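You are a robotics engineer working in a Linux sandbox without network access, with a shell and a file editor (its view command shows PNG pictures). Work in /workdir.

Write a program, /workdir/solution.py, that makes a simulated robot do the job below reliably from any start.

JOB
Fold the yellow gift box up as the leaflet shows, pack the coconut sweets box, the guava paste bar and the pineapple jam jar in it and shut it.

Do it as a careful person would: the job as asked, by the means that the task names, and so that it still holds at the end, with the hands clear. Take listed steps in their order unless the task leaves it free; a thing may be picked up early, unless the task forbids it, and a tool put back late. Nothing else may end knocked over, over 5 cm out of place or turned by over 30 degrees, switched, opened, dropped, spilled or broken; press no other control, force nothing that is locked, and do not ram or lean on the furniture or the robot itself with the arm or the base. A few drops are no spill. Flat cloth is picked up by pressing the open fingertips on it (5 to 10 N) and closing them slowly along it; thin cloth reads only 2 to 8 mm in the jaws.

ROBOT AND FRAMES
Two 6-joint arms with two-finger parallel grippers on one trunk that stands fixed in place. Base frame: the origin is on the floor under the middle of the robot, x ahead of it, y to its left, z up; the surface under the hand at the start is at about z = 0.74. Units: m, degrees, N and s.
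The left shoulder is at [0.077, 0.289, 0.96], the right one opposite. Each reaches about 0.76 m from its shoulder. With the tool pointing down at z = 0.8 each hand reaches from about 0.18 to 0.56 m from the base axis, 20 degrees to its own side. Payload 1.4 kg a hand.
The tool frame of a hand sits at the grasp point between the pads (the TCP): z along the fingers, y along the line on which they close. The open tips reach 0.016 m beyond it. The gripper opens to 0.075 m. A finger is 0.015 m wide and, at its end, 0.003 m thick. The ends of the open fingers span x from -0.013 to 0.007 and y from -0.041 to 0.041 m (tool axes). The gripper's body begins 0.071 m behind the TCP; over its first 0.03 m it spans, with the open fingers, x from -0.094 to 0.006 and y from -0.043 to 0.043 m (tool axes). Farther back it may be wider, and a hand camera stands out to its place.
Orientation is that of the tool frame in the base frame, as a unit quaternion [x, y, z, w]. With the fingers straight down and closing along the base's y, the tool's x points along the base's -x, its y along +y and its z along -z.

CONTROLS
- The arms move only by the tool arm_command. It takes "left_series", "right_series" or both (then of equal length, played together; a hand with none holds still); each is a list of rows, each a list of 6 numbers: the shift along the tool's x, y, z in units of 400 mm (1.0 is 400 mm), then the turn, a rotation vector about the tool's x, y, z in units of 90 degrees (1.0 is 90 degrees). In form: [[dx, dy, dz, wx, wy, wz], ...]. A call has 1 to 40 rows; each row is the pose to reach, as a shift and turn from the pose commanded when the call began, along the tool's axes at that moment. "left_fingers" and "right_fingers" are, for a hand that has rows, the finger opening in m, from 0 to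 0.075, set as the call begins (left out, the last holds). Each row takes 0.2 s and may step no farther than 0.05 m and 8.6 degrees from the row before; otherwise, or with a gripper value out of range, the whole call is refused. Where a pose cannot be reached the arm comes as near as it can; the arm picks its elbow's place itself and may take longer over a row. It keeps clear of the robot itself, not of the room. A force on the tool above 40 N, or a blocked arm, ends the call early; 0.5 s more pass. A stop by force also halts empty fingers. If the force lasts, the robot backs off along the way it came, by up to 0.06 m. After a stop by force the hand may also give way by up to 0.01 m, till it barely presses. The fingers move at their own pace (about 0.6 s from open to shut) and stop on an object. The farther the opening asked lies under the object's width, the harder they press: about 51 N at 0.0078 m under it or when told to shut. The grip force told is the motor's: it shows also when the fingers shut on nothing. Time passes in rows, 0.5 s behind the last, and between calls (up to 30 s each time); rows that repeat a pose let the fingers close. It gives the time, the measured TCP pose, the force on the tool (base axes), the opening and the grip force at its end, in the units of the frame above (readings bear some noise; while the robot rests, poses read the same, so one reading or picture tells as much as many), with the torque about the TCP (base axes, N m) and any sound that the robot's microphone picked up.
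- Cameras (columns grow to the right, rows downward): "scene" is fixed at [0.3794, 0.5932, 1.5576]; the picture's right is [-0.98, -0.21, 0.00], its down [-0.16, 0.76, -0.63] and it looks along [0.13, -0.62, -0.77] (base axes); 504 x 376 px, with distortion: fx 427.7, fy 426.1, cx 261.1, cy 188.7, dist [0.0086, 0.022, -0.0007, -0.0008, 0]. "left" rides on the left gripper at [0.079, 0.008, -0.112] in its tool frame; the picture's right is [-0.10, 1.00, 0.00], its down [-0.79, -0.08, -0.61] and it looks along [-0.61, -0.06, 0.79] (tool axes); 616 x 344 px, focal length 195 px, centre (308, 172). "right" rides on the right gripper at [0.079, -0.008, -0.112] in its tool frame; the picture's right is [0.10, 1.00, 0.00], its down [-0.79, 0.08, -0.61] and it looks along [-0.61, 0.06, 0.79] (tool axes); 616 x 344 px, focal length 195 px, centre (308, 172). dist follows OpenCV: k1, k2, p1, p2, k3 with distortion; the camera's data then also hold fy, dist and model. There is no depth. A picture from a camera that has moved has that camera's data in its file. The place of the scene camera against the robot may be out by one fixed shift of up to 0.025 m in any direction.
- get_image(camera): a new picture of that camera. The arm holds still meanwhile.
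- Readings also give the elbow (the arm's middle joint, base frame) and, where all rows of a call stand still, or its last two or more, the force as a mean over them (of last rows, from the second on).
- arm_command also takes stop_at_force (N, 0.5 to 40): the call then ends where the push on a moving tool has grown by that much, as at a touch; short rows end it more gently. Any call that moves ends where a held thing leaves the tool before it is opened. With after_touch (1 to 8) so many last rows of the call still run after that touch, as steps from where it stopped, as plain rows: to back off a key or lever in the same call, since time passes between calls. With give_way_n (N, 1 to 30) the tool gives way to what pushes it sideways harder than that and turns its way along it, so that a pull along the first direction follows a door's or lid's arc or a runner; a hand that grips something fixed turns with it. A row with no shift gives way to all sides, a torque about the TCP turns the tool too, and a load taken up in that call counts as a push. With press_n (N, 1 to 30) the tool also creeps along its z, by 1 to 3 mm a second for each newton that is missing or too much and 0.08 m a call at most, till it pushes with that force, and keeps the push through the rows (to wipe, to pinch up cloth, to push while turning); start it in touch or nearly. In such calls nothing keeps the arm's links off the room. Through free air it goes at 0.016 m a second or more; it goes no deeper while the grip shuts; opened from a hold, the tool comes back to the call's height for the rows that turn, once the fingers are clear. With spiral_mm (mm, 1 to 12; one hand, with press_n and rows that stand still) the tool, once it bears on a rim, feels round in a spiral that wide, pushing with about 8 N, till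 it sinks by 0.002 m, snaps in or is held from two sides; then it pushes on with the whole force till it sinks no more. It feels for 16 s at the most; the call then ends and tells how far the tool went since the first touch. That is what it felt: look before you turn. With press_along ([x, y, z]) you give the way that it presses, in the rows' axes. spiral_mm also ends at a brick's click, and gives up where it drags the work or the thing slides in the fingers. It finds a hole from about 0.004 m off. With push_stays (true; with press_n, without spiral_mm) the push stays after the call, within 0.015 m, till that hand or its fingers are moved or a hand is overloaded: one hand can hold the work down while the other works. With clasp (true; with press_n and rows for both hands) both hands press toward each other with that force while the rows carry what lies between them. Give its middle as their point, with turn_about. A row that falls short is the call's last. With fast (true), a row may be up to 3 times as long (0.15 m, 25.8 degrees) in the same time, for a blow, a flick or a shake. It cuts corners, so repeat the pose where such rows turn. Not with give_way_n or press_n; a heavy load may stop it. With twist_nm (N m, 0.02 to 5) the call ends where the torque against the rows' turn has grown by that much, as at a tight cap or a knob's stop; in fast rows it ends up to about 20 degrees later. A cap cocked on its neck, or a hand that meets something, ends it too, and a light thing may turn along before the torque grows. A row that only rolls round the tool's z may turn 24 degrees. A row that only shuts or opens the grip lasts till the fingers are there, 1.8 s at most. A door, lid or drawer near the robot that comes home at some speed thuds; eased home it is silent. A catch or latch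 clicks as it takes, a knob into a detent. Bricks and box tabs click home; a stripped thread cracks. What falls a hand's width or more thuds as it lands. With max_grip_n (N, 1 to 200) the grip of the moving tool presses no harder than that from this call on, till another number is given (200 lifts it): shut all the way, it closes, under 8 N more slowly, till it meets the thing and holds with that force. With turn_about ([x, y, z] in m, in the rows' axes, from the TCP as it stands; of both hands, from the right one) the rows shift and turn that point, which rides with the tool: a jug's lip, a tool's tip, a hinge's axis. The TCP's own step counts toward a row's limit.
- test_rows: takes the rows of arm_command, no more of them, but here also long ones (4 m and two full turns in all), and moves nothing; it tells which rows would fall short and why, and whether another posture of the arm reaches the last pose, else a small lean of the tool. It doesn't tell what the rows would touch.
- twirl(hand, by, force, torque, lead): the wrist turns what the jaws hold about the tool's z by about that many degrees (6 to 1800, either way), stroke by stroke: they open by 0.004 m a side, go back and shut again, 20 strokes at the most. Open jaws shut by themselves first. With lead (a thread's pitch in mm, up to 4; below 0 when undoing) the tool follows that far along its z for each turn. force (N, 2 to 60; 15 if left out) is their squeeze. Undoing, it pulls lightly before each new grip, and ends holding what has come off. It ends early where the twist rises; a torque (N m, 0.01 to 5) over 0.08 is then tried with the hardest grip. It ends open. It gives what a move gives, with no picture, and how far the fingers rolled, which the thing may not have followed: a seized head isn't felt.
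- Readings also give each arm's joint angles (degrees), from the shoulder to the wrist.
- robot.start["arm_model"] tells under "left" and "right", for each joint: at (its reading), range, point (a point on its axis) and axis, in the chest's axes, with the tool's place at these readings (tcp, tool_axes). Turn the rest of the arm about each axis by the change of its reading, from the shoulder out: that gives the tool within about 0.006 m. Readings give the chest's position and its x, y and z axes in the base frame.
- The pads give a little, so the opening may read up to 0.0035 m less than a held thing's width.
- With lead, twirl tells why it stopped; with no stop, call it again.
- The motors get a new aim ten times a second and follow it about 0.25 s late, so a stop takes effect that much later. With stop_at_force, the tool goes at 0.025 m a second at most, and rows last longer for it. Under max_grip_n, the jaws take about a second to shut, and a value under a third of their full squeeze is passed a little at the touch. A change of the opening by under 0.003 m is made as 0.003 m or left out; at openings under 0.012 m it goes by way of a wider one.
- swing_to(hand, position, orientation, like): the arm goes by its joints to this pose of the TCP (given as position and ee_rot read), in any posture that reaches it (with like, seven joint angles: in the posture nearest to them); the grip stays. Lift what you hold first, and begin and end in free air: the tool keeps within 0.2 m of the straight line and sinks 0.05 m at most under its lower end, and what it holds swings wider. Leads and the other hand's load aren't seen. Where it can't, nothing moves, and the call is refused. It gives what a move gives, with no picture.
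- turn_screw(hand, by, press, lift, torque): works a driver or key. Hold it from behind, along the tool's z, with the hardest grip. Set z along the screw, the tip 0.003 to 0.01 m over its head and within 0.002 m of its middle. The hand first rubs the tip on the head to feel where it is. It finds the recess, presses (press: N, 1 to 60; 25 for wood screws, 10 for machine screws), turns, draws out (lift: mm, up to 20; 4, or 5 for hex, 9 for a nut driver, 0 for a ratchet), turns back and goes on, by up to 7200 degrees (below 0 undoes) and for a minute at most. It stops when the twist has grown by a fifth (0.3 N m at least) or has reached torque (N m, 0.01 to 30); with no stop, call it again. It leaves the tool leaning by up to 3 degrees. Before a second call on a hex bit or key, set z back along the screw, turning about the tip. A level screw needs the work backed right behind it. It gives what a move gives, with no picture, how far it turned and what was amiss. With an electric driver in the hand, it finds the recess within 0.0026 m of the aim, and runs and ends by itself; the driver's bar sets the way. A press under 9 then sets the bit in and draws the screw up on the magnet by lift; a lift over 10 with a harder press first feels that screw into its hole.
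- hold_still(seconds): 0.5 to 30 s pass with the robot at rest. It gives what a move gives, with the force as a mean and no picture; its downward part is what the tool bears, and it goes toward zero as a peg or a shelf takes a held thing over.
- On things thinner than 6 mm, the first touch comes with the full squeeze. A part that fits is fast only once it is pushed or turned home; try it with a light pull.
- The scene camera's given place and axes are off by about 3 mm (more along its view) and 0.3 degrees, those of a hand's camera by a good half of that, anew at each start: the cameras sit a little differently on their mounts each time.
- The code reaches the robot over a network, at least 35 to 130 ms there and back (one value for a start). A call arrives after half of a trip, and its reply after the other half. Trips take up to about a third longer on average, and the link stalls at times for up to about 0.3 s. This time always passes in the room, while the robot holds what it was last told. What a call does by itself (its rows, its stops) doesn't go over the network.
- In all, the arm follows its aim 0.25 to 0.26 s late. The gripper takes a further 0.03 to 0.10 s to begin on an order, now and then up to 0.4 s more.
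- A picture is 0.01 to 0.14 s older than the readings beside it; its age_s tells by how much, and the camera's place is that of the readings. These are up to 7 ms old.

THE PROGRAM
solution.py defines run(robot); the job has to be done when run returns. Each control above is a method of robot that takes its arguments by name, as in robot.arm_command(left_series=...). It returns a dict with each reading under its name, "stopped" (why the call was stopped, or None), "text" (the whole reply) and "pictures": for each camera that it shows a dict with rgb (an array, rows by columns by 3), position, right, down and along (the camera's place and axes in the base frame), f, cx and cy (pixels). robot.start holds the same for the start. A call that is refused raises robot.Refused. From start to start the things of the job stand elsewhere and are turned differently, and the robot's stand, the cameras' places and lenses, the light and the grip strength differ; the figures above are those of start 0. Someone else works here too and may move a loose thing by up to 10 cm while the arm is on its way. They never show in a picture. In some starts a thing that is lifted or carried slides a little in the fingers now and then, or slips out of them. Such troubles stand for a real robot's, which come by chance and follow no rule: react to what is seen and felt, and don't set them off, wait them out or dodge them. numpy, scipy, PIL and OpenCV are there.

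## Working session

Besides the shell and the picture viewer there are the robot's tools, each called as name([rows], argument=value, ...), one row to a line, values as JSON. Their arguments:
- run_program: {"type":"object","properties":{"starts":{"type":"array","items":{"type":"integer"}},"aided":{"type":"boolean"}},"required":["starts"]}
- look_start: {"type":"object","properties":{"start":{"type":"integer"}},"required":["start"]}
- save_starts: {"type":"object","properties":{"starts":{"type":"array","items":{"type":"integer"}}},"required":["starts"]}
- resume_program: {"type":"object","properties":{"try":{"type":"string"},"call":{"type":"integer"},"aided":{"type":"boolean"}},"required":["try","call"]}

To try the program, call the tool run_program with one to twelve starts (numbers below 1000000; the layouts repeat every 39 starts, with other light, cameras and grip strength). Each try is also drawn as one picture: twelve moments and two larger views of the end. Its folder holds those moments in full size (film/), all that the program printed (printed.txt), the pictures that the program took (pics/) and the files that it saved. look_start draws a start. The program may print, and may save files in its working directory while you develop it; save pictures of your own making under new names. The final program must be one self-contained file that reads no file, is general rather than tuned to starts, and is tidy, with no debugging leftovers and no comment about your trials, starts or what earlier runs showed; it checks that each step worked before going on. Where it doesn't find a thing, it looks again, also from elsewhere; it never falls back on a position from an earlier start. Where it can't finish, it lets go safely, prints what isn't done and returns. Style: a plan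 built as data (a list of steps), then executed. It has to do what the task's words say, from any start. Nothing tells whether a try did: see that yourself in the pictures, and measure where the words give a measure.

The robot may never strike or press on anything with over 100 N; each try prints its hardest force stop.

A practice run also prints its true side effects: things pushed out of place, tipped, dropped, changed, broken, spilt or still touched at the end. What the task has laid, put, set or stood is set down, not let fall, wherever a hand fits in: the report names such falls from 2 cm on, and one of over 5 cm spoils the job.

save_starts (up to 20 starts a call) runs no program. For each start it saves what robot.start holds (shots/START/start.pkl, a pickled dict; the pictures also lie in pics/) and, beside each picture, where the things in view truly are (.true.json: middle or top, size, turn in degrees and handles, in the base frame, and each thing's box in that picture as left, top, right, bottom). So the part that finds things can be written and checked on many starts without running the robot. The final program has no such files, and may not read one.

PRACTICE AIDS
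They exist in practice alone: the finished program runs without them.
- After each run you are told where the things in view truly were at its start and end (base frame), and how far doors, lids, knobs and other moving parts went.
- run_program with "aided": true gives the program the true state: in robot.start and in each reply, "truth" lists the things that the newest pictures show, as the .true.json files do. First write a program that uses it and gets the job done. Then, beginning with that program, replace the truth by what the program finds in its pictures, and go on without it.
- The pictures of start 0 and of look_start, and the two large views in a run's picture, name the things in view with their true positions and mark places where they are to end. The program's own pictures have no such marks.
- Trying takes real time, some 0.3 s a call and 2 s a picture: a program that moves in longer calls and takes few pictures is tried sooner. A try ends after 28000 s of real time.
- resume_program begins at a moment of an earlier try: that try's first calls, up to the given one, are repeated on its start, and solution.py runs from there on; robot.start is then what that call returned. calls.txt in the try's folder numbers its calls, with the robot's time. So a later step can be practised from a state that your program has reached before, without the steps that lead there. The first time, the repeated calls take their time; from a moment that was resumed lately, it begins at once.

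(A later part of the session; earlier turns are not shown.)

run_program(starts=[0], aided=true)

```text
start 0: the program ran to its end; ended at 14 s after 12 calls; force stops 0; side effects: none; picture: runs/003_start0/film.png
truly, at the start (base frame, m): yellow gift box middle [0.398, 0.077, 0.741], turned -82.0 degrees; coconut sweets box middle [0.568, -0.159, 0.765], turned -59.0 degrees; yellow gift box inside top [0.402, 0.078, 0.743], turned -82.0 degrees; guava paste bar middle [0.492, -0.198, 0.762], turned -59.0 degrees; pineapple jam jar middle [0.42, -0.237, 0.769], turned -62.0 degrees; yellow gift box front wall middle [0.317, 0.065, 0.741], turned to -0.0 degrees (shut 90.0, open 0.0); yellow gift box left front ear middle [0.301, 0.184, 0.741], turned to -0.0 degrees (shut 90.0, open 0.0); yellow gift box right inner wall middle [0.425, -0.102, 0.741], turned to 0.0 degrees (shut 90.0, open 0.0); yellow gift box left outer wall middle [0.38, 0.2, 0.741], turned to 0.0 degrees (shut 90.0, open 0.0); yellow gift box right wall top middle [0.421, -0.074, 0.741], turned to 0.0 degrees (shut 90.0, open 0.0); yellow gift box right front ear middle [0.336, -0.053, 0.741], turned to -0.0 degrees (shut 90.0, open 0.0); sweets board middle [0.492, -0.198, 0.745], turned -62.0 degrees; yellow gift box left wall top middle [0.376, 0.229, 0.741], turned to 0.0 degrees (shut 90.0, open 0.0); yellow gift box right outer wall middle [0.416, -0.045, 0.741], turned to -0.0 degrees (shut 90.0, open 0.0); yellow gift box left inner wall middle [0.371, 0.257, 0.741], turned to 0.0 degrees (shut 90.0, open 0.0); yellow gift box back wall middle [0.479, 0.09, 0.741], turned to -0.0 degrees (shut 90.0, open 0.0)
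truly, at the end (base frame, m): yellow gift box middle [0.398, 0.077, 0.741], turned -82.0 degrees; coconut sweets box middle [0.568, -0.159, 0.765], turned -59.0 degrees; yellow gift box inside top [0.402, 0.078, 0.743], turned -82.0 degrees; guava paste bar middle [0.492, -0.198, 0.762], turned -59.0 degrees; pineapple jam jar middle [0.42, -0.237, 0.769], turned -62.0 degrees; yellow gift box left inner wall middle [0.371, 0.257, 0.741], turned to 0.0 degrees (shut 90.0, open 0.0); yellow gift box left wall top middle [0.376, 0.229, 0.741], turned to 0.0 degrees (shut 90.0, open 0.0); yellow gift box left front ear middle [0.301, 0.184, 0.741], turned to -0.0 degrees (shut 90.0, open 0.0); yellow gift box left outer wall middle [0.38, 0.2, 0.741], turned to 0.0 degrees (shut 90.0, open 0.0); yellow gift box left back ear middle [0.46, 0.208, 0.741], turned to 0.0 degrees (shut 90.0, open 0.0); sweets board middle [0.492, -0.198, 0.745], turned -62.0 degrees; yellow gift box front wall middle [0.317, 0.065, 0.741], turned to -0.0 degrees (shut 90.0, open 0.0); yellow gift box right inner wall middle [0.425, -0.102, 0.741], turned to 0.0 degrees (shut 90.0, open 0.0); yellow gift box left lid wing middle [0.545, 0.206, 0.741], turned to 0.0 degrees (shut 90.0, open 0.0); yellow gift box right front ear middle [0.336, -0.053, 0.741], turned to -0.0 degrees (shut 90.0, open 0.0); yellow gift box right wall top middle [0.421, -0.074, 0.741], turned to 0.0 degrees (shut 90.0, open 0.0)
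truly, parts that move: yellow gift box front wall turns from 90 (shut) to 0 (open) degrees: -0 at the start, -0 to -0 on the way, -0 at the end; yellow gift box left front ear turns from 90 (shut) to 0 (open) degrees: -0 at the start, -0 to -0 on the way, -0 at the end; yellow gift box right inner wall turns from 90 (shut) to 0 (open) degrees: 0 at the start, 0 to 0 on the way, 0 at the end; yellow gift box left outer wall turns from 90 (shut) to 0 (open) degrees: 0 at the start, 0 to 0 on the way, 0 at the end; yellow gift box right wall top turns from 90 (shut) to 0 (open) degrees: 0 at the start, 0 to 0 on the way, 0 at the end; yellow gift box right front ear turns from 90 (shut) to 0 (open) degrees: -0 at the start, -0 to -0 on the way, -0 at the end; yellow gift box left wall top turns from 90 (shut) to 0 (open) degrees: 0 at the start, 0 to 0 on the way, 0 at the end; yellow gift box right outer wall turns from 90 (shut) to 0 (open) degrees: -0 at the start, -0 to -0 on the way, -0 at the end
, 0.024], "yaw": -59.0, "tilt": 0, "foot_top_z": [0.75, 0.774]}, {"name": "pineapple jam jar", "centre": [0.42, -0.237, 0.769], "size": [0.043, 0.043, 0.039], "yaw": -62.0, "tilt": 0, "foot_top_z": [0.75, 0.789]}, {"name": "yellow gift box left inner wall", "centre": [0.371, 0.257, 0.741], "handles": [[0.369, 0.274, 0.741]], "moves": "turns", "axis": [0.99, 0.15, 0.0], "pivot": [0.375, 0.232, 0.741], "now": 0.0, "shut_open": [90.0, 0.0]}, {"name": "yellow gift box left wall top", "centre": [0.376, 0.229, 0.741], "moves": "turns", "axis": [0.99, 0.15, 0.0], "pivot": [0.376, 0.225, 0.741], "now": 0.0, "shut_open": [90.0, 0.0]}, {"name": "yellow gift box left front ear", "centre": [0.301, 0.184, 0.741], "handles": [[0.302, 0.204, 0.741]], "moves": "turns", "axis": [0.99, 0.15,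 0.0], "pivot": [0.302, 0.159, 0.741], "now": -0.0, "shut_open": [90.0, 0.0]}, {"name": "yellow gift box left outer wall", "centre": [0.38, 0.2, 0.741], "moves": "turns", "axis": [0.99, 0.15, 0.0], "pivot": [0.384, 0.175, 0.741], "now": 0.0, "shut_open": [90.0, 0.0]}, {"name": "yellow gift box left back ear", "centre": [0.46, 0.208, 0.741], "handles": [[0.453, 0.227, 0.741]], "moves": "turns", "axis": [0.99, 0.15, 0.0], "pivot": [0.466, 0.184, 0.741], "now": 0.0, "shut_open": [90.0, 0.0]}, {"name": "sweets board", "centre": [0.492, -0.198, 0.745], "size": [0.12, 0.25, 0.01], "yaw": -62.0, "tilt": 0, "foot_top_z": [0.74, 0.75]}, {"name": "yellow gift box front wall", "centre": [0.317, 0.065, 0.741], "moves": "turns", "axis": [-0.15, 0.99, 0.0], "pivot": [0.342, 0.069, 0.741], "now": -0.0, "shut_open": [90.0, 0.0]}, {"name": "yellow gift box right inner wall", "centre": [0.425, -0.102, 0.741], "handles": [[0.427, -0.119, 0.741]], "moves": "turns", "axis": [-0.99, -0.15, 0.0], "pivot": [0.421, -0.077, 0.741], "now": 0.0, "shut_open": [90.0, 0.0]}, {"name": "yellow gift box left lid wing", "centre": [0.545, 0.206, 0.741], "handles": [[0.555, 0.223, 0.741]], "moves": "turns", "axis": [0.99, 0.15, 0.0], "pivot": [0.544, 0.187, 0.741], "now": 0.0, "shut_open": [90.0, 0.0]}, {"name": "yellow gift box right front ear", "centre": [0.336, -0.053, 0.741], "handles": [[0.343, -0.072, 0.741]], "moves": "turns", "axis": [-0.99, -0.15, 0.0], "pivot": [0.33, -0.029, 0.741], "now": -0.0, "shut_open": [90.0, 0.0]}, {"name": "yellow gift box right wall top", "centre": [0.421, -0.074, 0.741], "moves": "turns", "axis": [-0.99, -0.15, 0.0], "pivot": [0.42, -0.07, 0.741], "now": 0.0, "shut_open": [90.0, 0.0]}]
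```

```bash
cd /workdir; ls -R runs/003_start0; cat runs/003_start0/calls.txt; grep -v '^\[{' runs/003_start0/printed.txt | head -80
```

```text
runs/003_start0:
calls.txt
film
film.png
pics
printed.txt
solution.py

runs/003_start0/film:
00_0s.png
01_0s.png
02_6s.png
03_6s.png
04_8s.png
05_8s.png
06_14s.png
07_14s.png
08_14s.png
09_14s.png
10_14s.png
11_14s.png

runs/003_start0/pics:
000_left.json
000_left.png
000_right.json
000_right.png
000_scene.json
000_scene.png
003_left.json
003_left.png
006_left.json
006_left.png
008_left.json
008_left.png
009_scene.json
009_scene.png
011_left.json
011_left.png
014_scene.json
014_scene.png
1 2.0 s arm_command
2 3.7 s arm_command
3 3.8 s get_image
4 5.7 s arm_command
5 5.8 s get_image
6 7.5 s arm_command
7 7.6 s get_image
8 7.8 s get_image
9 10.5 s arm_command
10 10.6 s get_image
11 13.7 s arm_command
12 13.8 s get_image
dict_keys(['stopped', 'text', 't', 'left_position', 'left_ee_rot', 'left_wrist_force', 'left_ft_torque', 'left_gripper_width', 'left_grip_force', 'left_joint angles', 'left_elbow', 'right_position', 'right_ee_rot', 'right_wrist_force', 'right_ft_torque', 'right_gripper_width', 'right_grip_force', 'right_joint angles', 'right_elbow', 'chest position', 'chest axes', 'truth', 'pictures', 'arm_model'])
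CMD right [0.3, -0.35, 0.95] [0. 1. 0. 0.]
t: 2.0
left_position: [0.312, 0.1146, 0.9526]
left_ee_rot: [0.004, 1.0, -0.006, 0.0]
left_wrist_force: [0.9, -0.1, -0.1]
left_ft_torque: [0.02, -0.02, 0.0]
left_gripper_width: 0.075
left_grip_force: 0.1
left_joint angles: [31.9, 16.8, 0.0, 91.5, 71.3, 89.4, 31.3]
left_elbow: [0.1419, 0.249, 1.2131]
right_position: [0.3022, -0.3479, 0.948]
right_ee_rot: [0.013, 1.0, 0.003, -0.01]
right_wrist_force: [1.5, 0.0, 0.6]
right_ft_torque: [0.02, 0.01, -0.05]
right_gripper_width: 0.075
right_grip_force: 0.0
right_joint angles: [-9.8, 5.5, 0.0, 106.3, 69.3, 89.8, -8.3]
right_elbow: [0.105, -0.3079, 1.2229]
right joints allow a turn about the tool's z of: [130.0, -110.0]
chest position: [0.0002, -0.0001, 0.96]
chest axes: [[1.0, 0.0, 0.0], [0.0, 1.0, 0.0], [0.0, 0.0, 1.0]]
['stopped', 'text', 't', 'left_position', 'left_ee_rot', 'left_wrist_force', 'left_ft_torque', 'left_gripper_width', 'left_grip_force', 'left_joint angles', 'left_elbow', 'right_position', 'right_ee_rot', 'right_wrist_force', 'right_ft_torque', 'right_gripper_width', 'right_grip_force', 'right_joint angles', 'right_elbow', "right joints allow a turn about the tool's z of", 'chest position', 'chest axes', 'truth', 'pictures'] []
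CMD left [0.45, 0.1, 1.0] [0.         0.99144486 0.         0.13052619]
t: 3.7
left_position: [0.4471, 0.0952, 1.0055]
left_ee_rot: [-0.002, 0.99, -0.013, 0.139]
left_wrist_force: [-4.3, 0.5, -1.6]
left_ft_torque: [-0.04, 0.02, 0.02]
left_gripper_width: 0.075
left_grip_force: 0.1
left_joint angles: [27.6, 35.2, 0.0, 51.7, 78.2, 96.0, 27.0]
left_elbow: [0.213, 0.2196, 1.1761]
right_position: [0.3022, -0.3504, 0.948]
right_ee_rot: [0.003, 1.0, 0.003, -0.008]
right_wrist_force: [2.5, -0.5, -0.2]
right_ft_torque: [0.02, 0.06, -0.05]
right_gripper_width: 0.075
right_grip_force: 0.1
right_joint angles: [-10.1, 5.4, 0.0, 106.4, 69.2, 89.8, -9.8]
right_elbow: [0.104, -0.3081, 1.2229]
left joints allow a turn about the tool's z of: [150.0, -90.0]
chest position: [0.0002, -0.0001, 0.96]
chest axes: [[1.0, 0.0, 0.0], [0.0, 1.0, 0.0], [0.0, 0.0, 1.0]]
['stopped', 'text', 't', 'left_position', 'left_ee_rot', 'left_wrist_force', 'left_ft_torque', 'left_gripper_width', 'left_grip_force', 'left_joint angles', 'left_elbow', 'right_position', 'right_ee_rot', 'right_wrist_force', 'right_ft_torque', 'right_gripper_width', 'right_grip_force', 'right_joint angles', 'right_elbow', "left joints allow a turn about the tool's z of", 'chest position', 'chest axes', 'truth', 'pictures'] []
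taken
CMD left [0.62, 0.1, 1.0] [0.         0.90630779 0.         0.42261826]
t: 5.7
left_position: [0.6098, 0.0951, 1.0109]
left_ee_rot: [-0.001, 0.911, -0.011, 0.412]
left_wrist_force: [0.1, 1.2, 0.7]
left_ft_torque: [0.02, 0.07, 0.0]
left_gripper_width: 0.075
left_grip_force: 0.1
left_joint angles: [23.9, 41.5, 0.0, 51.5, 40.5, 106.8, 16.9]
left_elbow: [0.238, 0.221, 1.158]
right_position: [0.3021, -0.3504, 0.948]
right_ee_rot: [0.003, 1.0, 0.003, -0.008]
right_wrist_force: [1.8, 0.1, 0.8]
right_ft_torque: [0.04, 0.02, 0.0]
right_gripper_width: 0.075
right_grip_force: 0.0
right_joint angles: [-10.1, 5.3, 0.0, 106.4, 69.2, 89.8, -9.8]
right_elbow: [0.104, -0.3081, 1.2229]
left joints allow a turn about the tool's z of: [130.0, -100.0]
chest position: [0.0002, -0.0001, 0.96]
chest axes: [[1.0, 0.0, 0.0], [0.0, 1.0, 0.0], [0.0, 0.0, 1.0]]
['stopped', 'text', 't', 'left_position', 'left_ee_rot', 'left_wrist_force', 'left_ft_torque', 'left_gripper_width', 'left_grip_force', 'left_joint angles', 'left_elbow', 'right_position', 'right_ee_rot', 'right_wrist_force', 'right_ft_torque', 'right_gripper_width', 'right_grip_force', 'right_joint angles', 'right_elbow', "left joints allow a turn about the tool's z of", 'chest position', 'chest axes', 'truth', 'pictures'] []
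CMD left [0.65, 0.1, 0.88] [0.         0.79335334 0.         0.60876143]
t: 7.5
left_position: [0.6474, 0.0983, 0.8816]
left_ee_rot: [0.004, 0.806, -0.005, 0.592]
left_wrist_force: [0.4, 0.3, 0.4]
left_ft_torque: [0.0, 0.01, -0.04]
left_gripper_width: 0.075
left_grip_force: 0.0
left_joint angles: [24.3, 45.9, 0.0, 93.3, -30.3, 112.5, 7.6]
left_elbow: [0.251, 0.2138, 1.144]
right_position: [0.302, -0.3504, 0.9479]
right_ee_rot: [0.003, 1.0, 0.003, -0.008]
```

View /workdir/runs/003_start0/film.png

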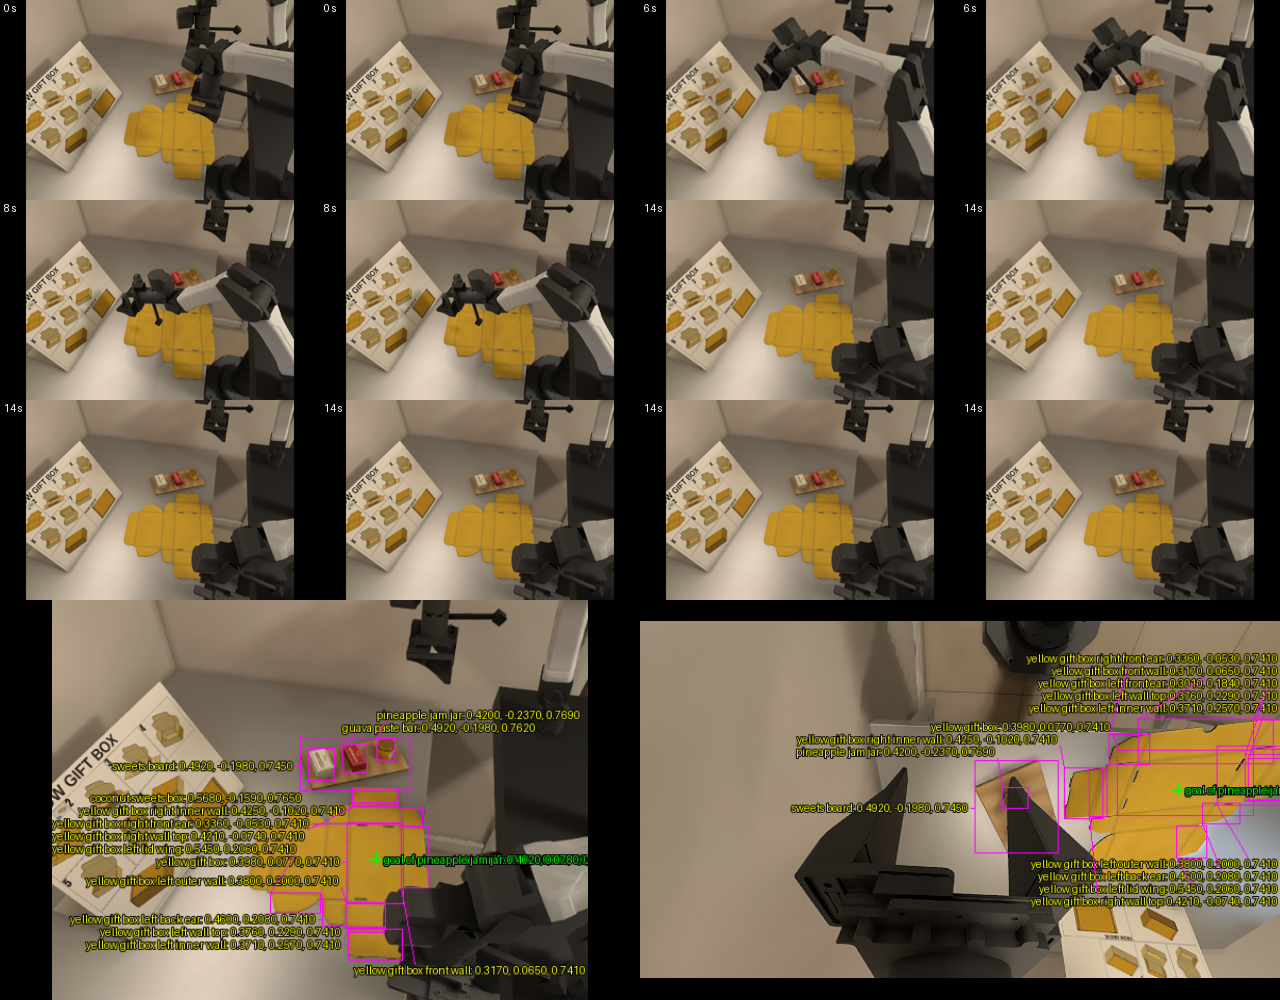

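```bash
cd /workdir; python3 -c "
from PIL import Image
W=Image.new('RGB',(616*2,344*2))
for i,n in enumerate(['003','006','008','011']):
    W.paste(Image.open(f'runs/003_start0/pics/{n}_left.png').rotate(180),((i%2)*616,(i//2)*344))
W.resize((1848,1032),Image.LANCZOS).save('v/m1.png')
"
```

```text
(no output)
```

View /workdir/v/m1.png

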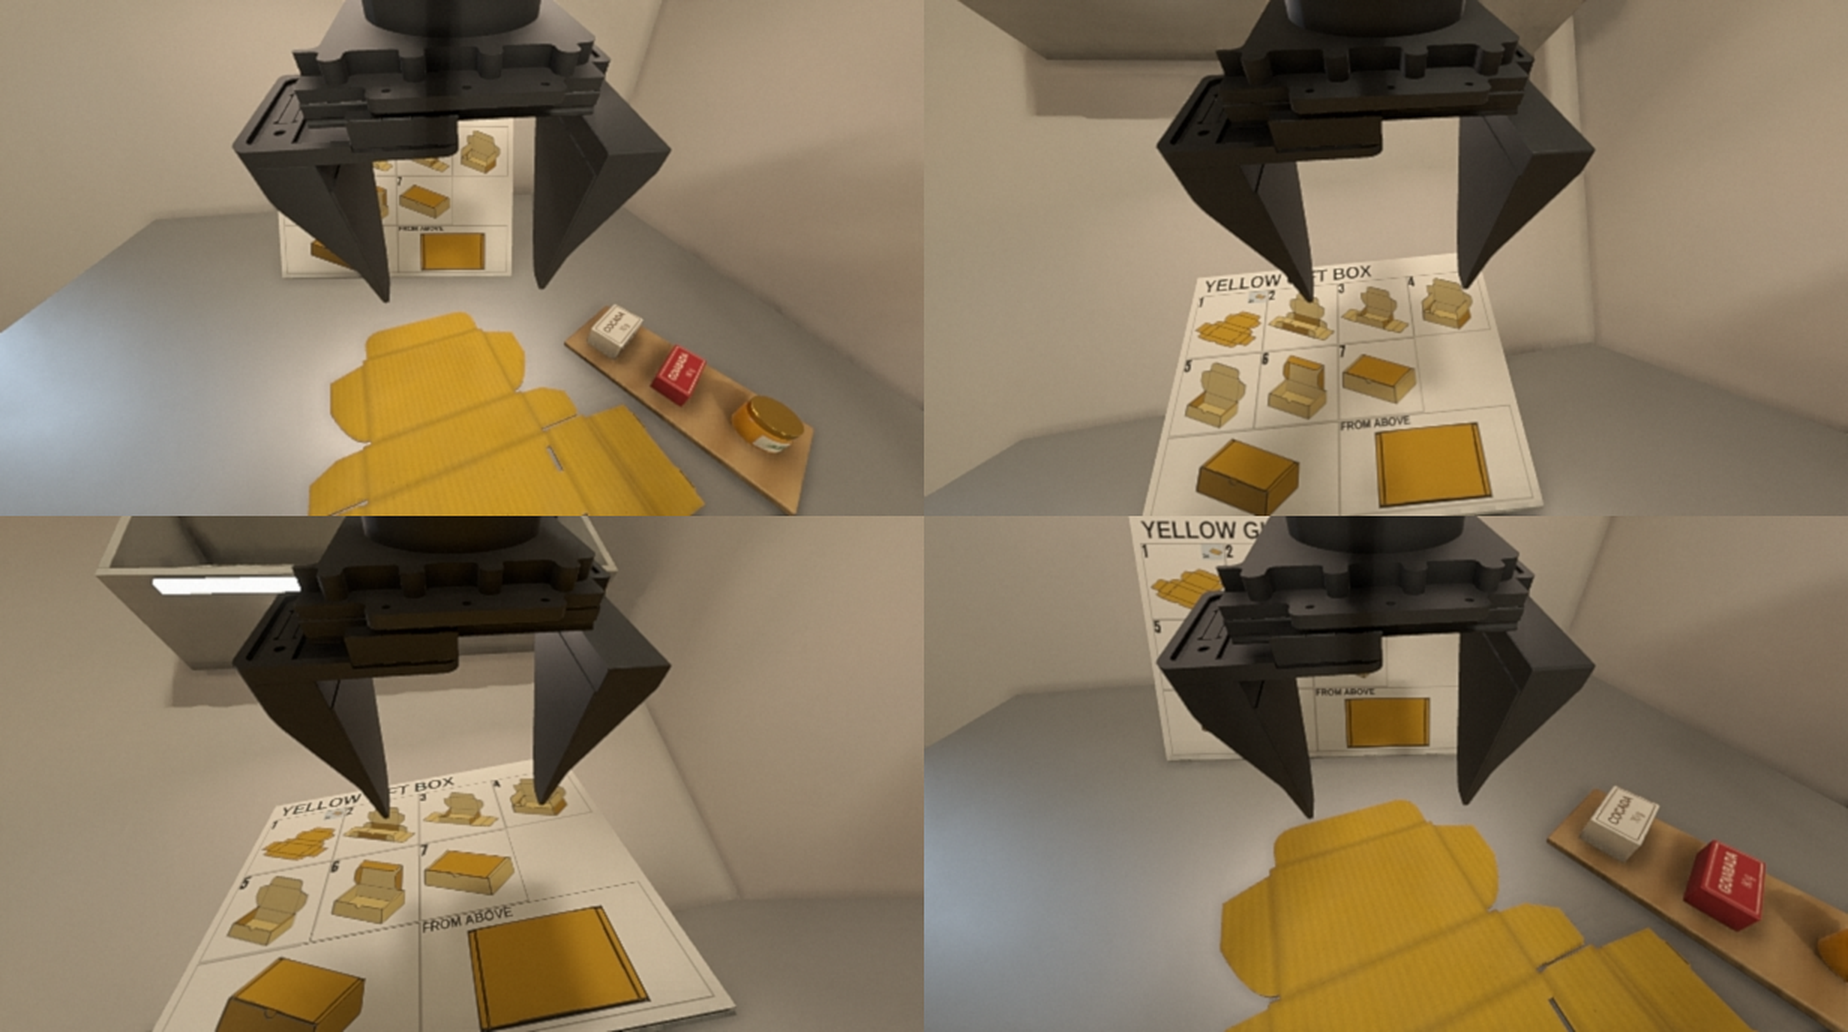

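```bash
cd /workdir; cat > leaf.py <<'E'
import cv2, numpy as np
ref=cv2.imread('runs/003_start0/pics/006_left.png'); ref=cv2.rotate(ref,cv2.ROTATE_180)
im=cv2.imread('shots/9/pics/000_scene.png')
# corners in shot 9: TL, TR, BR, BL
src=np.float32([[6,211],[135,64],[208,156],[124,294]])
Wd,Hd=1500,1200
dst=np.float32([[0,0],[Wd,0],[Wd,Hd],[0,Hd]])
H=cv2.getPerspectiveTransform(src,dst)
base=cv2.warpPerspective(im,H,(Wd,Hd),flags=cv2.INTER_LANCZOS4)
sift=cv2.SIFT_create()
g=lambda a: cv2.cvtColor(a,cv2.COLOR_BGR2GRAY)
acc=np.zeros((Hd,Wd,3));w=np.zeros((Hd,Wd,1))
sm=cv2.resize(base,(500,400),interpolation=cv2.INTER_AREA)
up=cv2.resize(im,None,fx=3,fy=3,interpolation=cv2.INTER_LANCZOS4)
m=np.zeros(up.shape[:2],np.uint8);cv2.fillPoly(m,[np.int32(src*3)],255)
k0,d0=sift.detectAndCompute(g(up),m)
for s in range(39):
    a=cv2.imread(f'shots/{s}/pics/000_scene.png')
    u=cv2.resize(a,None,fx=3,fy=3,interpolation=cv2.INTER_LANCZOS4)
    k,d=sift.detectAndCompute(g(u),None)
    ms=[x for x,y in cv2.BFMatcher().knnMatch(d,d0,k=2) if x.distance<.75*y.distance]
    if len(ms)<20: continue
    h,inl=cv2.findHomography(np.float32([(np.array(k[x.queryIdx].pt)-1)/3 for x in ms]),np.float32([(np.array(k0[x.trainIdx].pt)-1)/3 for x in ms]),cv2.RANSAC,0.7)
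    if inl.sum()<30: continue
    wv=cv2.warpPerspective(a,H@h,(Wd,Hd),flags=cv2.INTER_LANCZOS4); mk=cv2.warpPerspective(np.ones(a.shape[:2]),H@h,(Wd,Hd))>.99
    acc+=wv*mk[...,None];w+=mk[...,None]
o=acc/np.maximum(w,1)
o=o+1.5*(o-cv2.GaussianBlur(o,(0,0),7))
cv2.imwrite('v/leaf.png',np.clip(o*1.25,0,255))
E
python3 leaf.py
```

```text
[ WARN:0@17.856] global loadsave.cpp:1063 imwrite_ Unsupported depth image for selected encoder is fallbacked to CV_8U.
```

View /workdir/v/leaf.png

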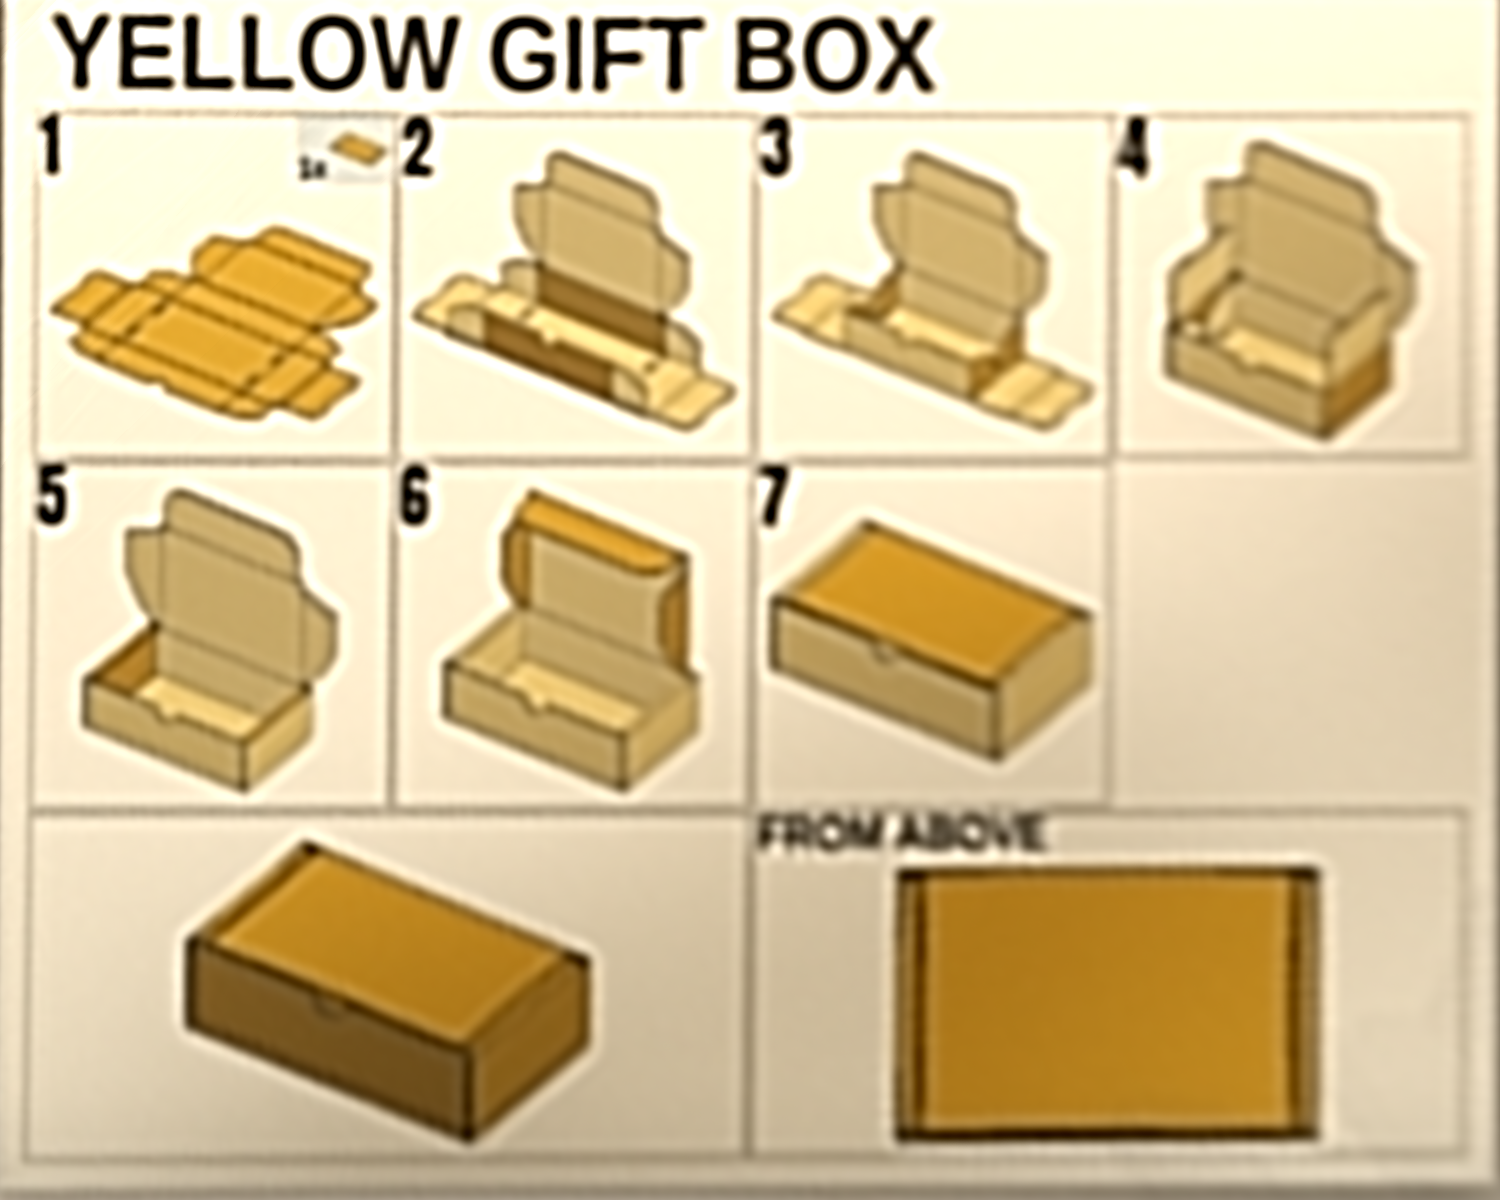

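```bash
cd /workdir; cat > blank.py <<'E'
import cv2, numpy as np, json, pickle
def proj(c,P):
    d=P-c['position']; x=d@c['right']/(d@c['along']); y=d@c['down']/(d@c['along'])
    if 'dist' in c:
        k1,k2,p1,p2,k3=c['dist']; r2=x*x+y*y; s=1+k1*r2+k2*r2*r2+k3*r2**3
        x,y=x*s+2*p1*x*y+p2*(r2+2*x*x), y*s+p1*(r2+2*y*y)+2*p2*x*y
    return np.stack([c['cx']+c['f']*x, c['cy']+c.get('fy',c['f'])*y],-1)
S=3000 # px/m
us=np.arange(0.30,-0.13,-1/S); vs=np.arange(0.23,-0.23,-1/S)
V,U=np.meshgrid(vs,us)
ims=[]
for s in range(39):
    st=pickle.load(open(f'shots/{s}/start.pkl','rb')); c=st['pictures']['scene']
    T={t['name']:t for t in json.load(open(f'shots/{s}/pics/000_scene.true.json'))['things']}
    if 'yellow gift box' not in T: continue
    b=T['yellow gift box']; a=np.radians(b['yaw']+90)
    P=np.stack([b['centre'][0]+U*np.cos(a)-V*np.sin(a), b['centre'][1]+U*np.sin(a)+V*np.cos(a), 0*U+0.7425],-1)
    px=proj(c,P).astype(np.float32)
    im=cv2.remap(c['rgb'],px[...,0],px[...,1],cv2.INTER_LANCZOS4)
    ims.append(im)
def yel(im):
    f=im.astype(np.float32); return np.clip((f[...,0]+f[...,1]-2*f[...,2])/(f.sum(-1)+10),0,1)
ref=np.median([yel(cv2.resize(i,None,fx=.25,fy=.25,interpolation=cv2.INTER_AREA)) for i in ims],0).astype(np.float32)
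for it in range(2):
    out=[];sh=[]
    for im in ims:
        y=yel(cv2.resize(im,None,fx=.25,fy=.25,interpolation=cv2.INTER_AREA))
        M=np.eye(2,3,dtype=np.float32)
        try: cc,M=cv2.findTransformECC(ref,y,M,cv2.MOTION_AFFINE,(3,100,1e-5),None,5)
        except: continue
        if cc<0.95: continue
        M[:,2]*=4
        ctr=np.array([0.23*S,0.30*S,1]); sh.append((M@ctr-ctr[:2])/S*1000)
        out.append(cv2.warpAffine(im,M,im.shape[1::-1],flags=cv2.INTER_LINEAR|cv2.WARP_INVERSE_MAP))
    ref=np.median([yel(cv2.resize(i,None,fx=.25,fy=.25,interpolation=cv2.INTER_AREA)) for i in out],0).astype(np.float32)
print(len(out),np.round(sh,1).tolist(), np.mean(sh,0))
o=np.mean(out,0); o=o+1.5*(o-cv2.GaussianBlur(o,(0,0),7))
o=np.clip(o*1.2,0,255).astype(np.uint8)[...,::-1].copy()
cv2.imwrite('v/blank_raw.png',o)
for k in range(-22,23,2):
    x=int((0.23-k/100)*S); cv2.line(o,(x,0),(x,15),(0,0,0)); cv2.putText(o,str(k*10),(x-15,30),0,.45,(0,0,0))
for k in range(-12,30,2):
    y=int((0.30-k/100)*S); cv2.line(o,(0,y),(15,y),(0,0,0)); cv2.putText(o,str(k*10),(18,y+5),0,.45,(0,0,0))
cv2.imwrite('v/blank.png',o)
E
python3 blank.py
python3 - <<'E'
import json,numpy as np,collections
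D=collections.defaultdict(list)
for s in range(39):
    T={}
    for c in ['scene','left','right']:
        for t in json.load(open(f'/workdir/shots/{s}/pics/000_{c}.true.json'))['things']:
            T[t['name']]=t
    b=T['yellow gift box']; a=np.radians(b['yaw']+90); c=np.array(b['centre']); c[2]=0.74
    R=np.array([[np.cos(a),np.sin(a),0],[-np.sin(a),np.cos(a),0],[0,0,1]])
    for n,t in T.items():
        if 'pivot' in t:
            D[n].append(np.r_[R@(t['centre']-c),R@(t['pivot']-c),R@(t['handles'][0]-c) if 'handles' in t else [0,0,0]])
        if 'top' in t: D[n].append(np.r_[R@(t['top']-c)])
for n,v in sorted(D.items()): print(n,len(v),np.round(np.mean(v,0)*1000,1))
E
```

```text
27 [[-12.8, -20.7], [-11.9, -0.7], [-6.5, 13.8], [3.7, 3.4], [-6.2, 10.2], [-14.5, -2.5], [8.7, 14.3], [6.9, -24.5], [-9.4, -9.2], [10.7, -21.9], [8.8, 2.3], [-6.8, -20.2], [4.7, 15.3], [-0.6, 8.5], [-9.7, -14.8], [-6.9, -19.8], [-8.6, 14.4], [1.4, 18.0], [0.7, 4.3], [-3.2, -12.6], [6.8, -8.9], [1.6, 8.8], [16.0, 8.0], [11.7, -0.1], [-1.7, 8.6], [15.8, 17.1], [-0.1, 10.3]] [-0.04654146  0.05527776]
yellow gift box back wall 34 [82.2 -0.2  1.  56.5 -0.1  1.   0.   0.   0. ]
yellow gift box front wall 39 [-81.7   0.    1.  -56.6   0.    1.    0.    0.    0. ]
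yellow gift box inside 39 [ 4.1 -0.1  3. ]
yellow gift box left back ear 14 [ 80.6 119.3   1.   82.7  94.6   1.   76.7 139.2   1. ]
yellow gift box left front ear 39 [-80.6 119.5   1.  -82.7  95.    1.  -76.6 139.4   1. ]
yellow gift box left inner wall 24 [1.000e-01 1.811e+02 1.000e+00 1.000e-01 1.560e+02 1.000e+00 2.000e-01
 1.985e+02 1.000e+00]
yellow gift box left outer wall 39 [1.000e-01 1.239e+02 1.000e+00 2.000e-01 9.810e+01 1.000e+00 0.000e+00
 0.000e+00 0.000e+00]
yellow gift box left wall top 35 [2.000e-01 1.528e+02 1.000e+00 1.000e-01 1.493e+02 1.000e+00 0.000e+00
 0.000e+00 0.000e+00]
yellow gift box right back ear 19 [  80.7 -119.8    1.    82.5  -95.1    1.    76.6 -139.6    1. ]
yellow gift box right front ear 39 [ -80.8 -119.6    1.   -82.9  -94.9    1.   -76.8 -139.4    1. ]
yellow gift box right inner wall 33 [-1.000e-01 -1.813e+02  1.000e+00 -1.000e-01 -1.562e+02  1.000e+00
 -0.000e+00 -1.985e+02  1.000e+00]
yellow gift box right lid wing 4 [ 164.1 -106.2    1.   160.4  -87.4    1.   176.3 -121.5    1. ]
yellow gift box right outer wall 39 [-1.000e-01 -1.241e+02  1.000e+00 -1.000e-01 -9.830e+01  1.000e+00
  0.000e+00  0.000e+00  0.000e+00]
yellow gift box right wall top 38 [  -0.2 -152.9    1.    -0.2 -149.3    1.     0.     0.     0. ]
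```

View /workdir/v/blank.png

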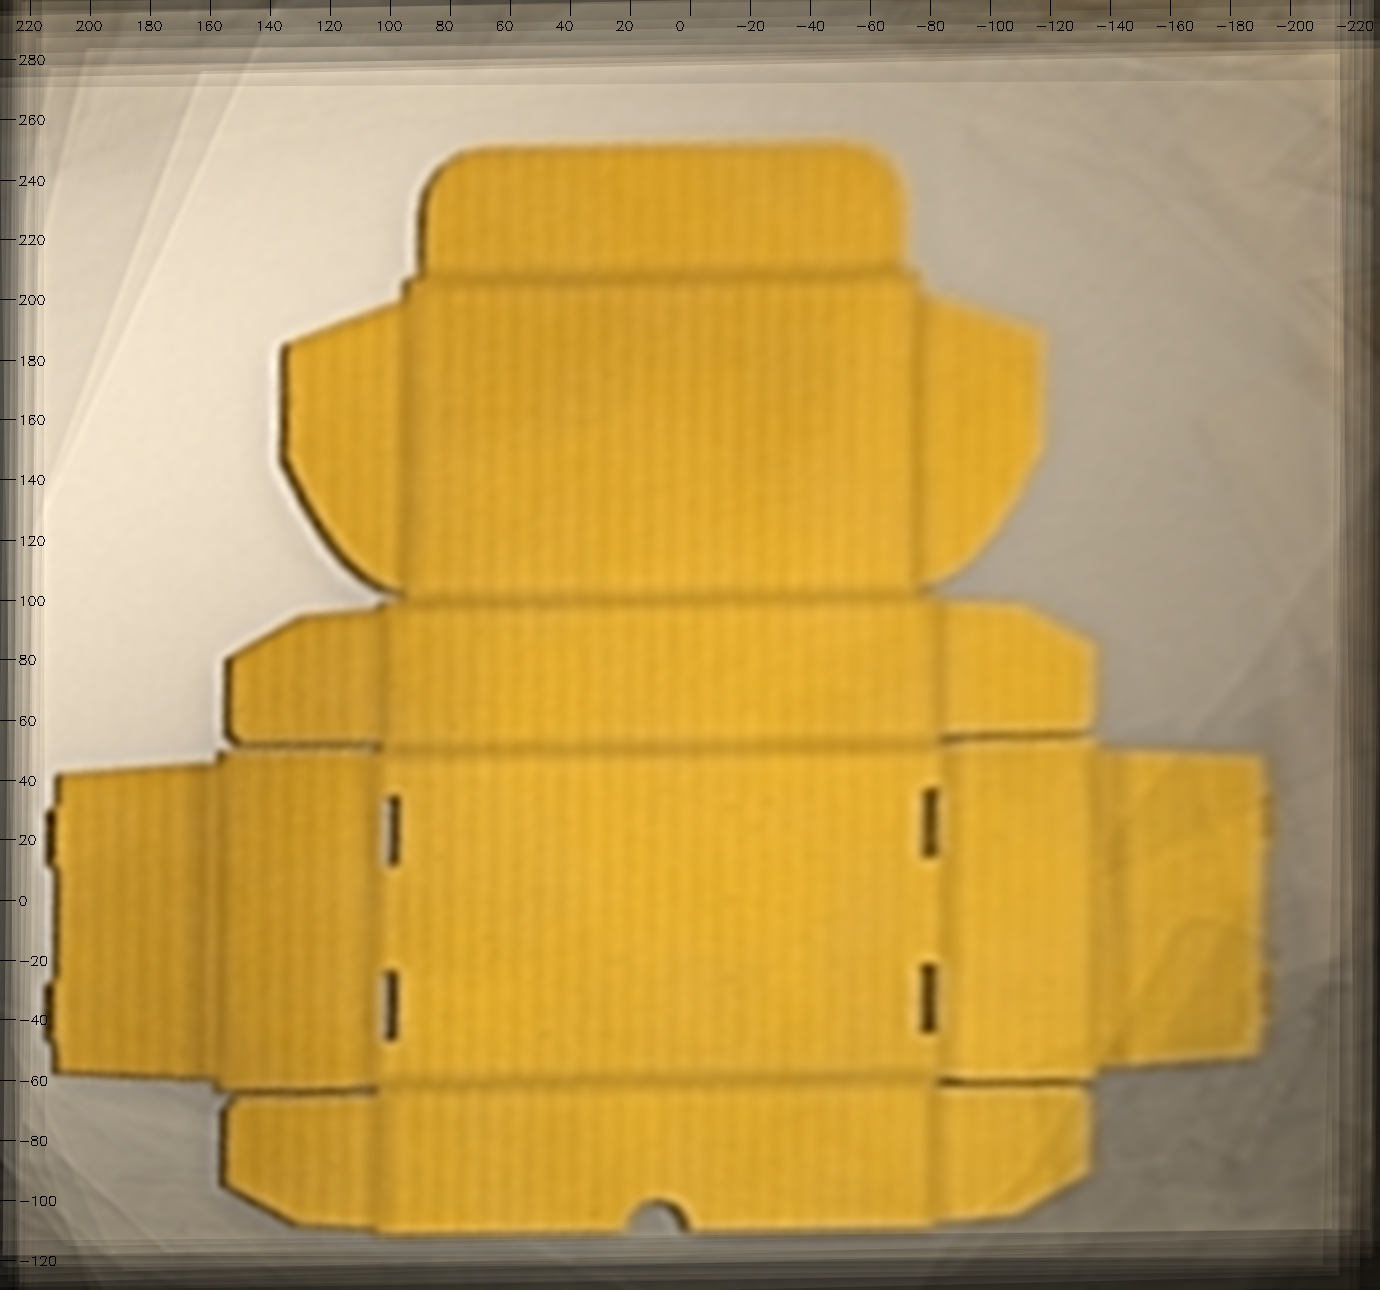

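```bash
cd /workdir
cat > dev.py <<'E'
import numpy as np, json, pickle, cv2
from scipy.spatial.transform import Rotation as Rot
np.set_printoptions(precision=4, suppress=True, linewidth=200)
HANDS=('left','right')
def pose(p=(0,0,0), R=None):
    T=np.eye(4); T[:3,3]=p
    if R is not None: T[:3,:3]=R.as_matrix() if isinstance(R,Rot) else R
    return T
inv=np.linalg.inv
def rot(axis,deg):
    if isinstance(axis,str): axis={'x':(1,0,0),'y':(0,1,0),'z':(0,0,1)}[axis]
    return Rot.from_rotvec(np.radians(deg)*np.array(axis,float)/np.linalg.norm(axis)).as_matrix()
def rotvec(R): return Rot.from_matrix(R[:3,:3]).as_rotvec()
DOWN=np.diag([-1.,1,-1])
def between(A,B,s):
    return pose(A[:3,3]+(B[:3,3]-A[:3,3])*s, A[:3,:3]@Rot.from_rotvec(rotvec(A[:3,:3].T@B[:3,:3])*s).as_matrix())
def gap(A,B): return np.linalg.norm(A[:3,3]-B[:3,3]), np.degrees(np.linalg.norm(rotvec(A[:3,:3].T@B[:3,:3])))
def diff(A,B):
    return np.round(np.r_[(A[:3,3]-B[:3,3])*1000, np.degrees(rotvec(A[:3,:3]@B[:3,:3].T))],1)
class Bot:
    def __init__(s,robot,cmd=None):
        s.robot=robot; s.r=robot.start; s.log=[]; s.n=0
        s.cmd=cmd or {h:s.read(h) for h in HANDS}
    def read(s,h): return pose(s.r[h+'_position'],Rot.from_quat(s.r[h+'_ee_rot']))
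    def note(s,kind,**kw):
        s.n+=1
        s.log.append(dict(n=s.n,kind=kind,cmd=dict(s.cmd),r={k:v for k,v in s.r.items() if k not in('pictures','text')},**kw))
    def save(s): pickle.dump(s.log,open('log.pkl','wb'))
    def go(s,left=None,right=None,step=0.03,turn=7,hold=0,lf=None,rf=None,**kw):
        paths={h:([p] if isinstance(p,np.ndarray) else list(p)) for h,p in(('left',left),('right',right)) if p is not None}
        if lf is not None: paths.setdefault('left',[s.cmd['left']])
        if rf is not None: paths.setdefault('right',[s.cmd['right']])
        m=max(map(len,paths.values()))
        for h in paths: paths[h]=[s.cmd[h]]+paths[h]+[paths[h][-1]]*(m-len(paths[h]))
        rows={h:[] for h in paths}
        for i in range(m):
            g=np.max([gap(P[i],P[i+1]) for P in paths.values()],0)
            n=max(1,int(np.ceil(max(g[0]/step,g[1]/turn))))
            for h,P in paths.items(): rows[h]+=[between(P[i],P[i+1],(k+1)/n) for k in range(n)]
        for h in rows: rows[h]+=[rows[h][-1]]*hold
        N=len(next(iter(rows.values())))
        i=0
        while i<N:
            j=min(N,i+40); a={}
            for h in rows:
                D=[inv(s.cmd[h])@T for T in rows[h][i:j]]
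            for h in rows:
                for k in range(i,j):
                    if gap(s.cmd[h],rows[h][k])[1]>170: j=k;break
            for h in rows:
                D=[inv(s.cmd[h])@T for T in rows[h][i:j]]
                a[h+'_series']=[np.r_[d[:3,3]/0.4,rotvec(d)/(np.pi/2)].tolist() for d in D]
            if lf is not None:a['left_fingers']=lf
            if rf is not None:a['right_fingers']=rf
            s.r=s.robot.arm_command(**a,**kw)
            for h in rows: s.cmd[h]=rows[h][j-1]
            s.note('go',kw=kw); i=j
            extra=[l for l in s.r['text'].split('\n') if not l.startswith(('t:','left_','right_','chest','left joints','right joints'))]
            if extra or s.r['stopped']: print('  !',s.n,s.r['stopped'],extra)
            if s.r['stopped']:
                for h in rows: s.cmd[h]=s.read(h)
                break
        return s.r
    def wait(s,t):
        s.r=s.robot.hold_still(seconds=t); s.note('wait'); return s.r
    def pic(s,cam,tag=''):
        r=s.robot.get_image(camera=cam); s.truth=r.get('truth')
        s.note('pic',pic=r['pictures'][cam],cam=cam,tag=tag,truth=s.truth); return r['pictures'][cam]
    def show(s,h,tag=''):
        print(s.n,tag,h,'t',s.r['t'],'p',np.array(s.r[h+'_position']),'read-cmd',diff(s.read(h),s.cmd[h]),'F',s.r[h+'_wrist_force'],'w',s.r[h+'_gripper_width'])
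    def things(s): return {t['name'].replace('yellow gift box','box').replace('box ','' ) if t['name'].startswith('yellow') else t['name']:t for t in s.r['truth']}
    def angles(s,tag=''):
        T=s.things(); b=T.get('box',{})
        print(s.n,tag,'box',b.get('centre'),b.get('yaw'),b.get('tilt'),{''.join(w[0] for w in k.split()):t['now'] for k,t in sorted(T.items()) if 'now' in t})
    def boxpose(s):
        b=s.things()['box']; return pose([*b['centre'][:2],0.74],rot('z',b['yaw']+90))
E
cat > e1.py <<'E'
def run(robot):
    b=Bot(robot)
    b.go(left=pose([0.42,0.2,0.95],rot('z',-80)@DOWN),right=pose([0.42,-0.1,0.95],rot('z',90)@rot('y',-30)@DOWN))
    for h in HANDS: b.show(h)
    b.pic('right');b.pic('left');b.pic('scene')
    b.go(left=pose([0.42,0.12,0.98],DOWN),right=pose([0.42,0.0,0.93],rot('z',90)@rot('y',-50)@DOWN))
    for h in HANDS: b.show(h)
    b.pic('right');b.pic('left')
    b.go(lf=0.0,rf=0.0,hold=4)
    b.pic('right');b.pic('left')
    b.go(right=pose([0.35,-0.3,0.95],DOWN))
    for P in ([0.42,0.1,0.85],[0.44,0.1,0.85],[0.42,0.1,0.85],[0.42,0.12,0.85],[0.42,0.1,0.85],[0.42,0.1,0.87],[0.42,0.1,0.85],[0.42,0.1,0.845],[0.42,0.1,0.84]):
        b.go(left=pose(P,DOWN)); b.show('left',str(P))
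        b.wait(1); b.show('left')
        b.wait(2); b.show('left')
    for z in (0.78,0.77,0.765,0.76,0.755,0.75,0.745,0.74,0.735,0.73,0.72,0.74,0.75,0.76,0.77):
        b.go(left=pose([0.42,0.1,z],DOWN),hold=2); b.show('left',str(z))
    b.angles()
    b.save()
E
cat dev.py e1.py > solution.py
```

```text
(no output)
```

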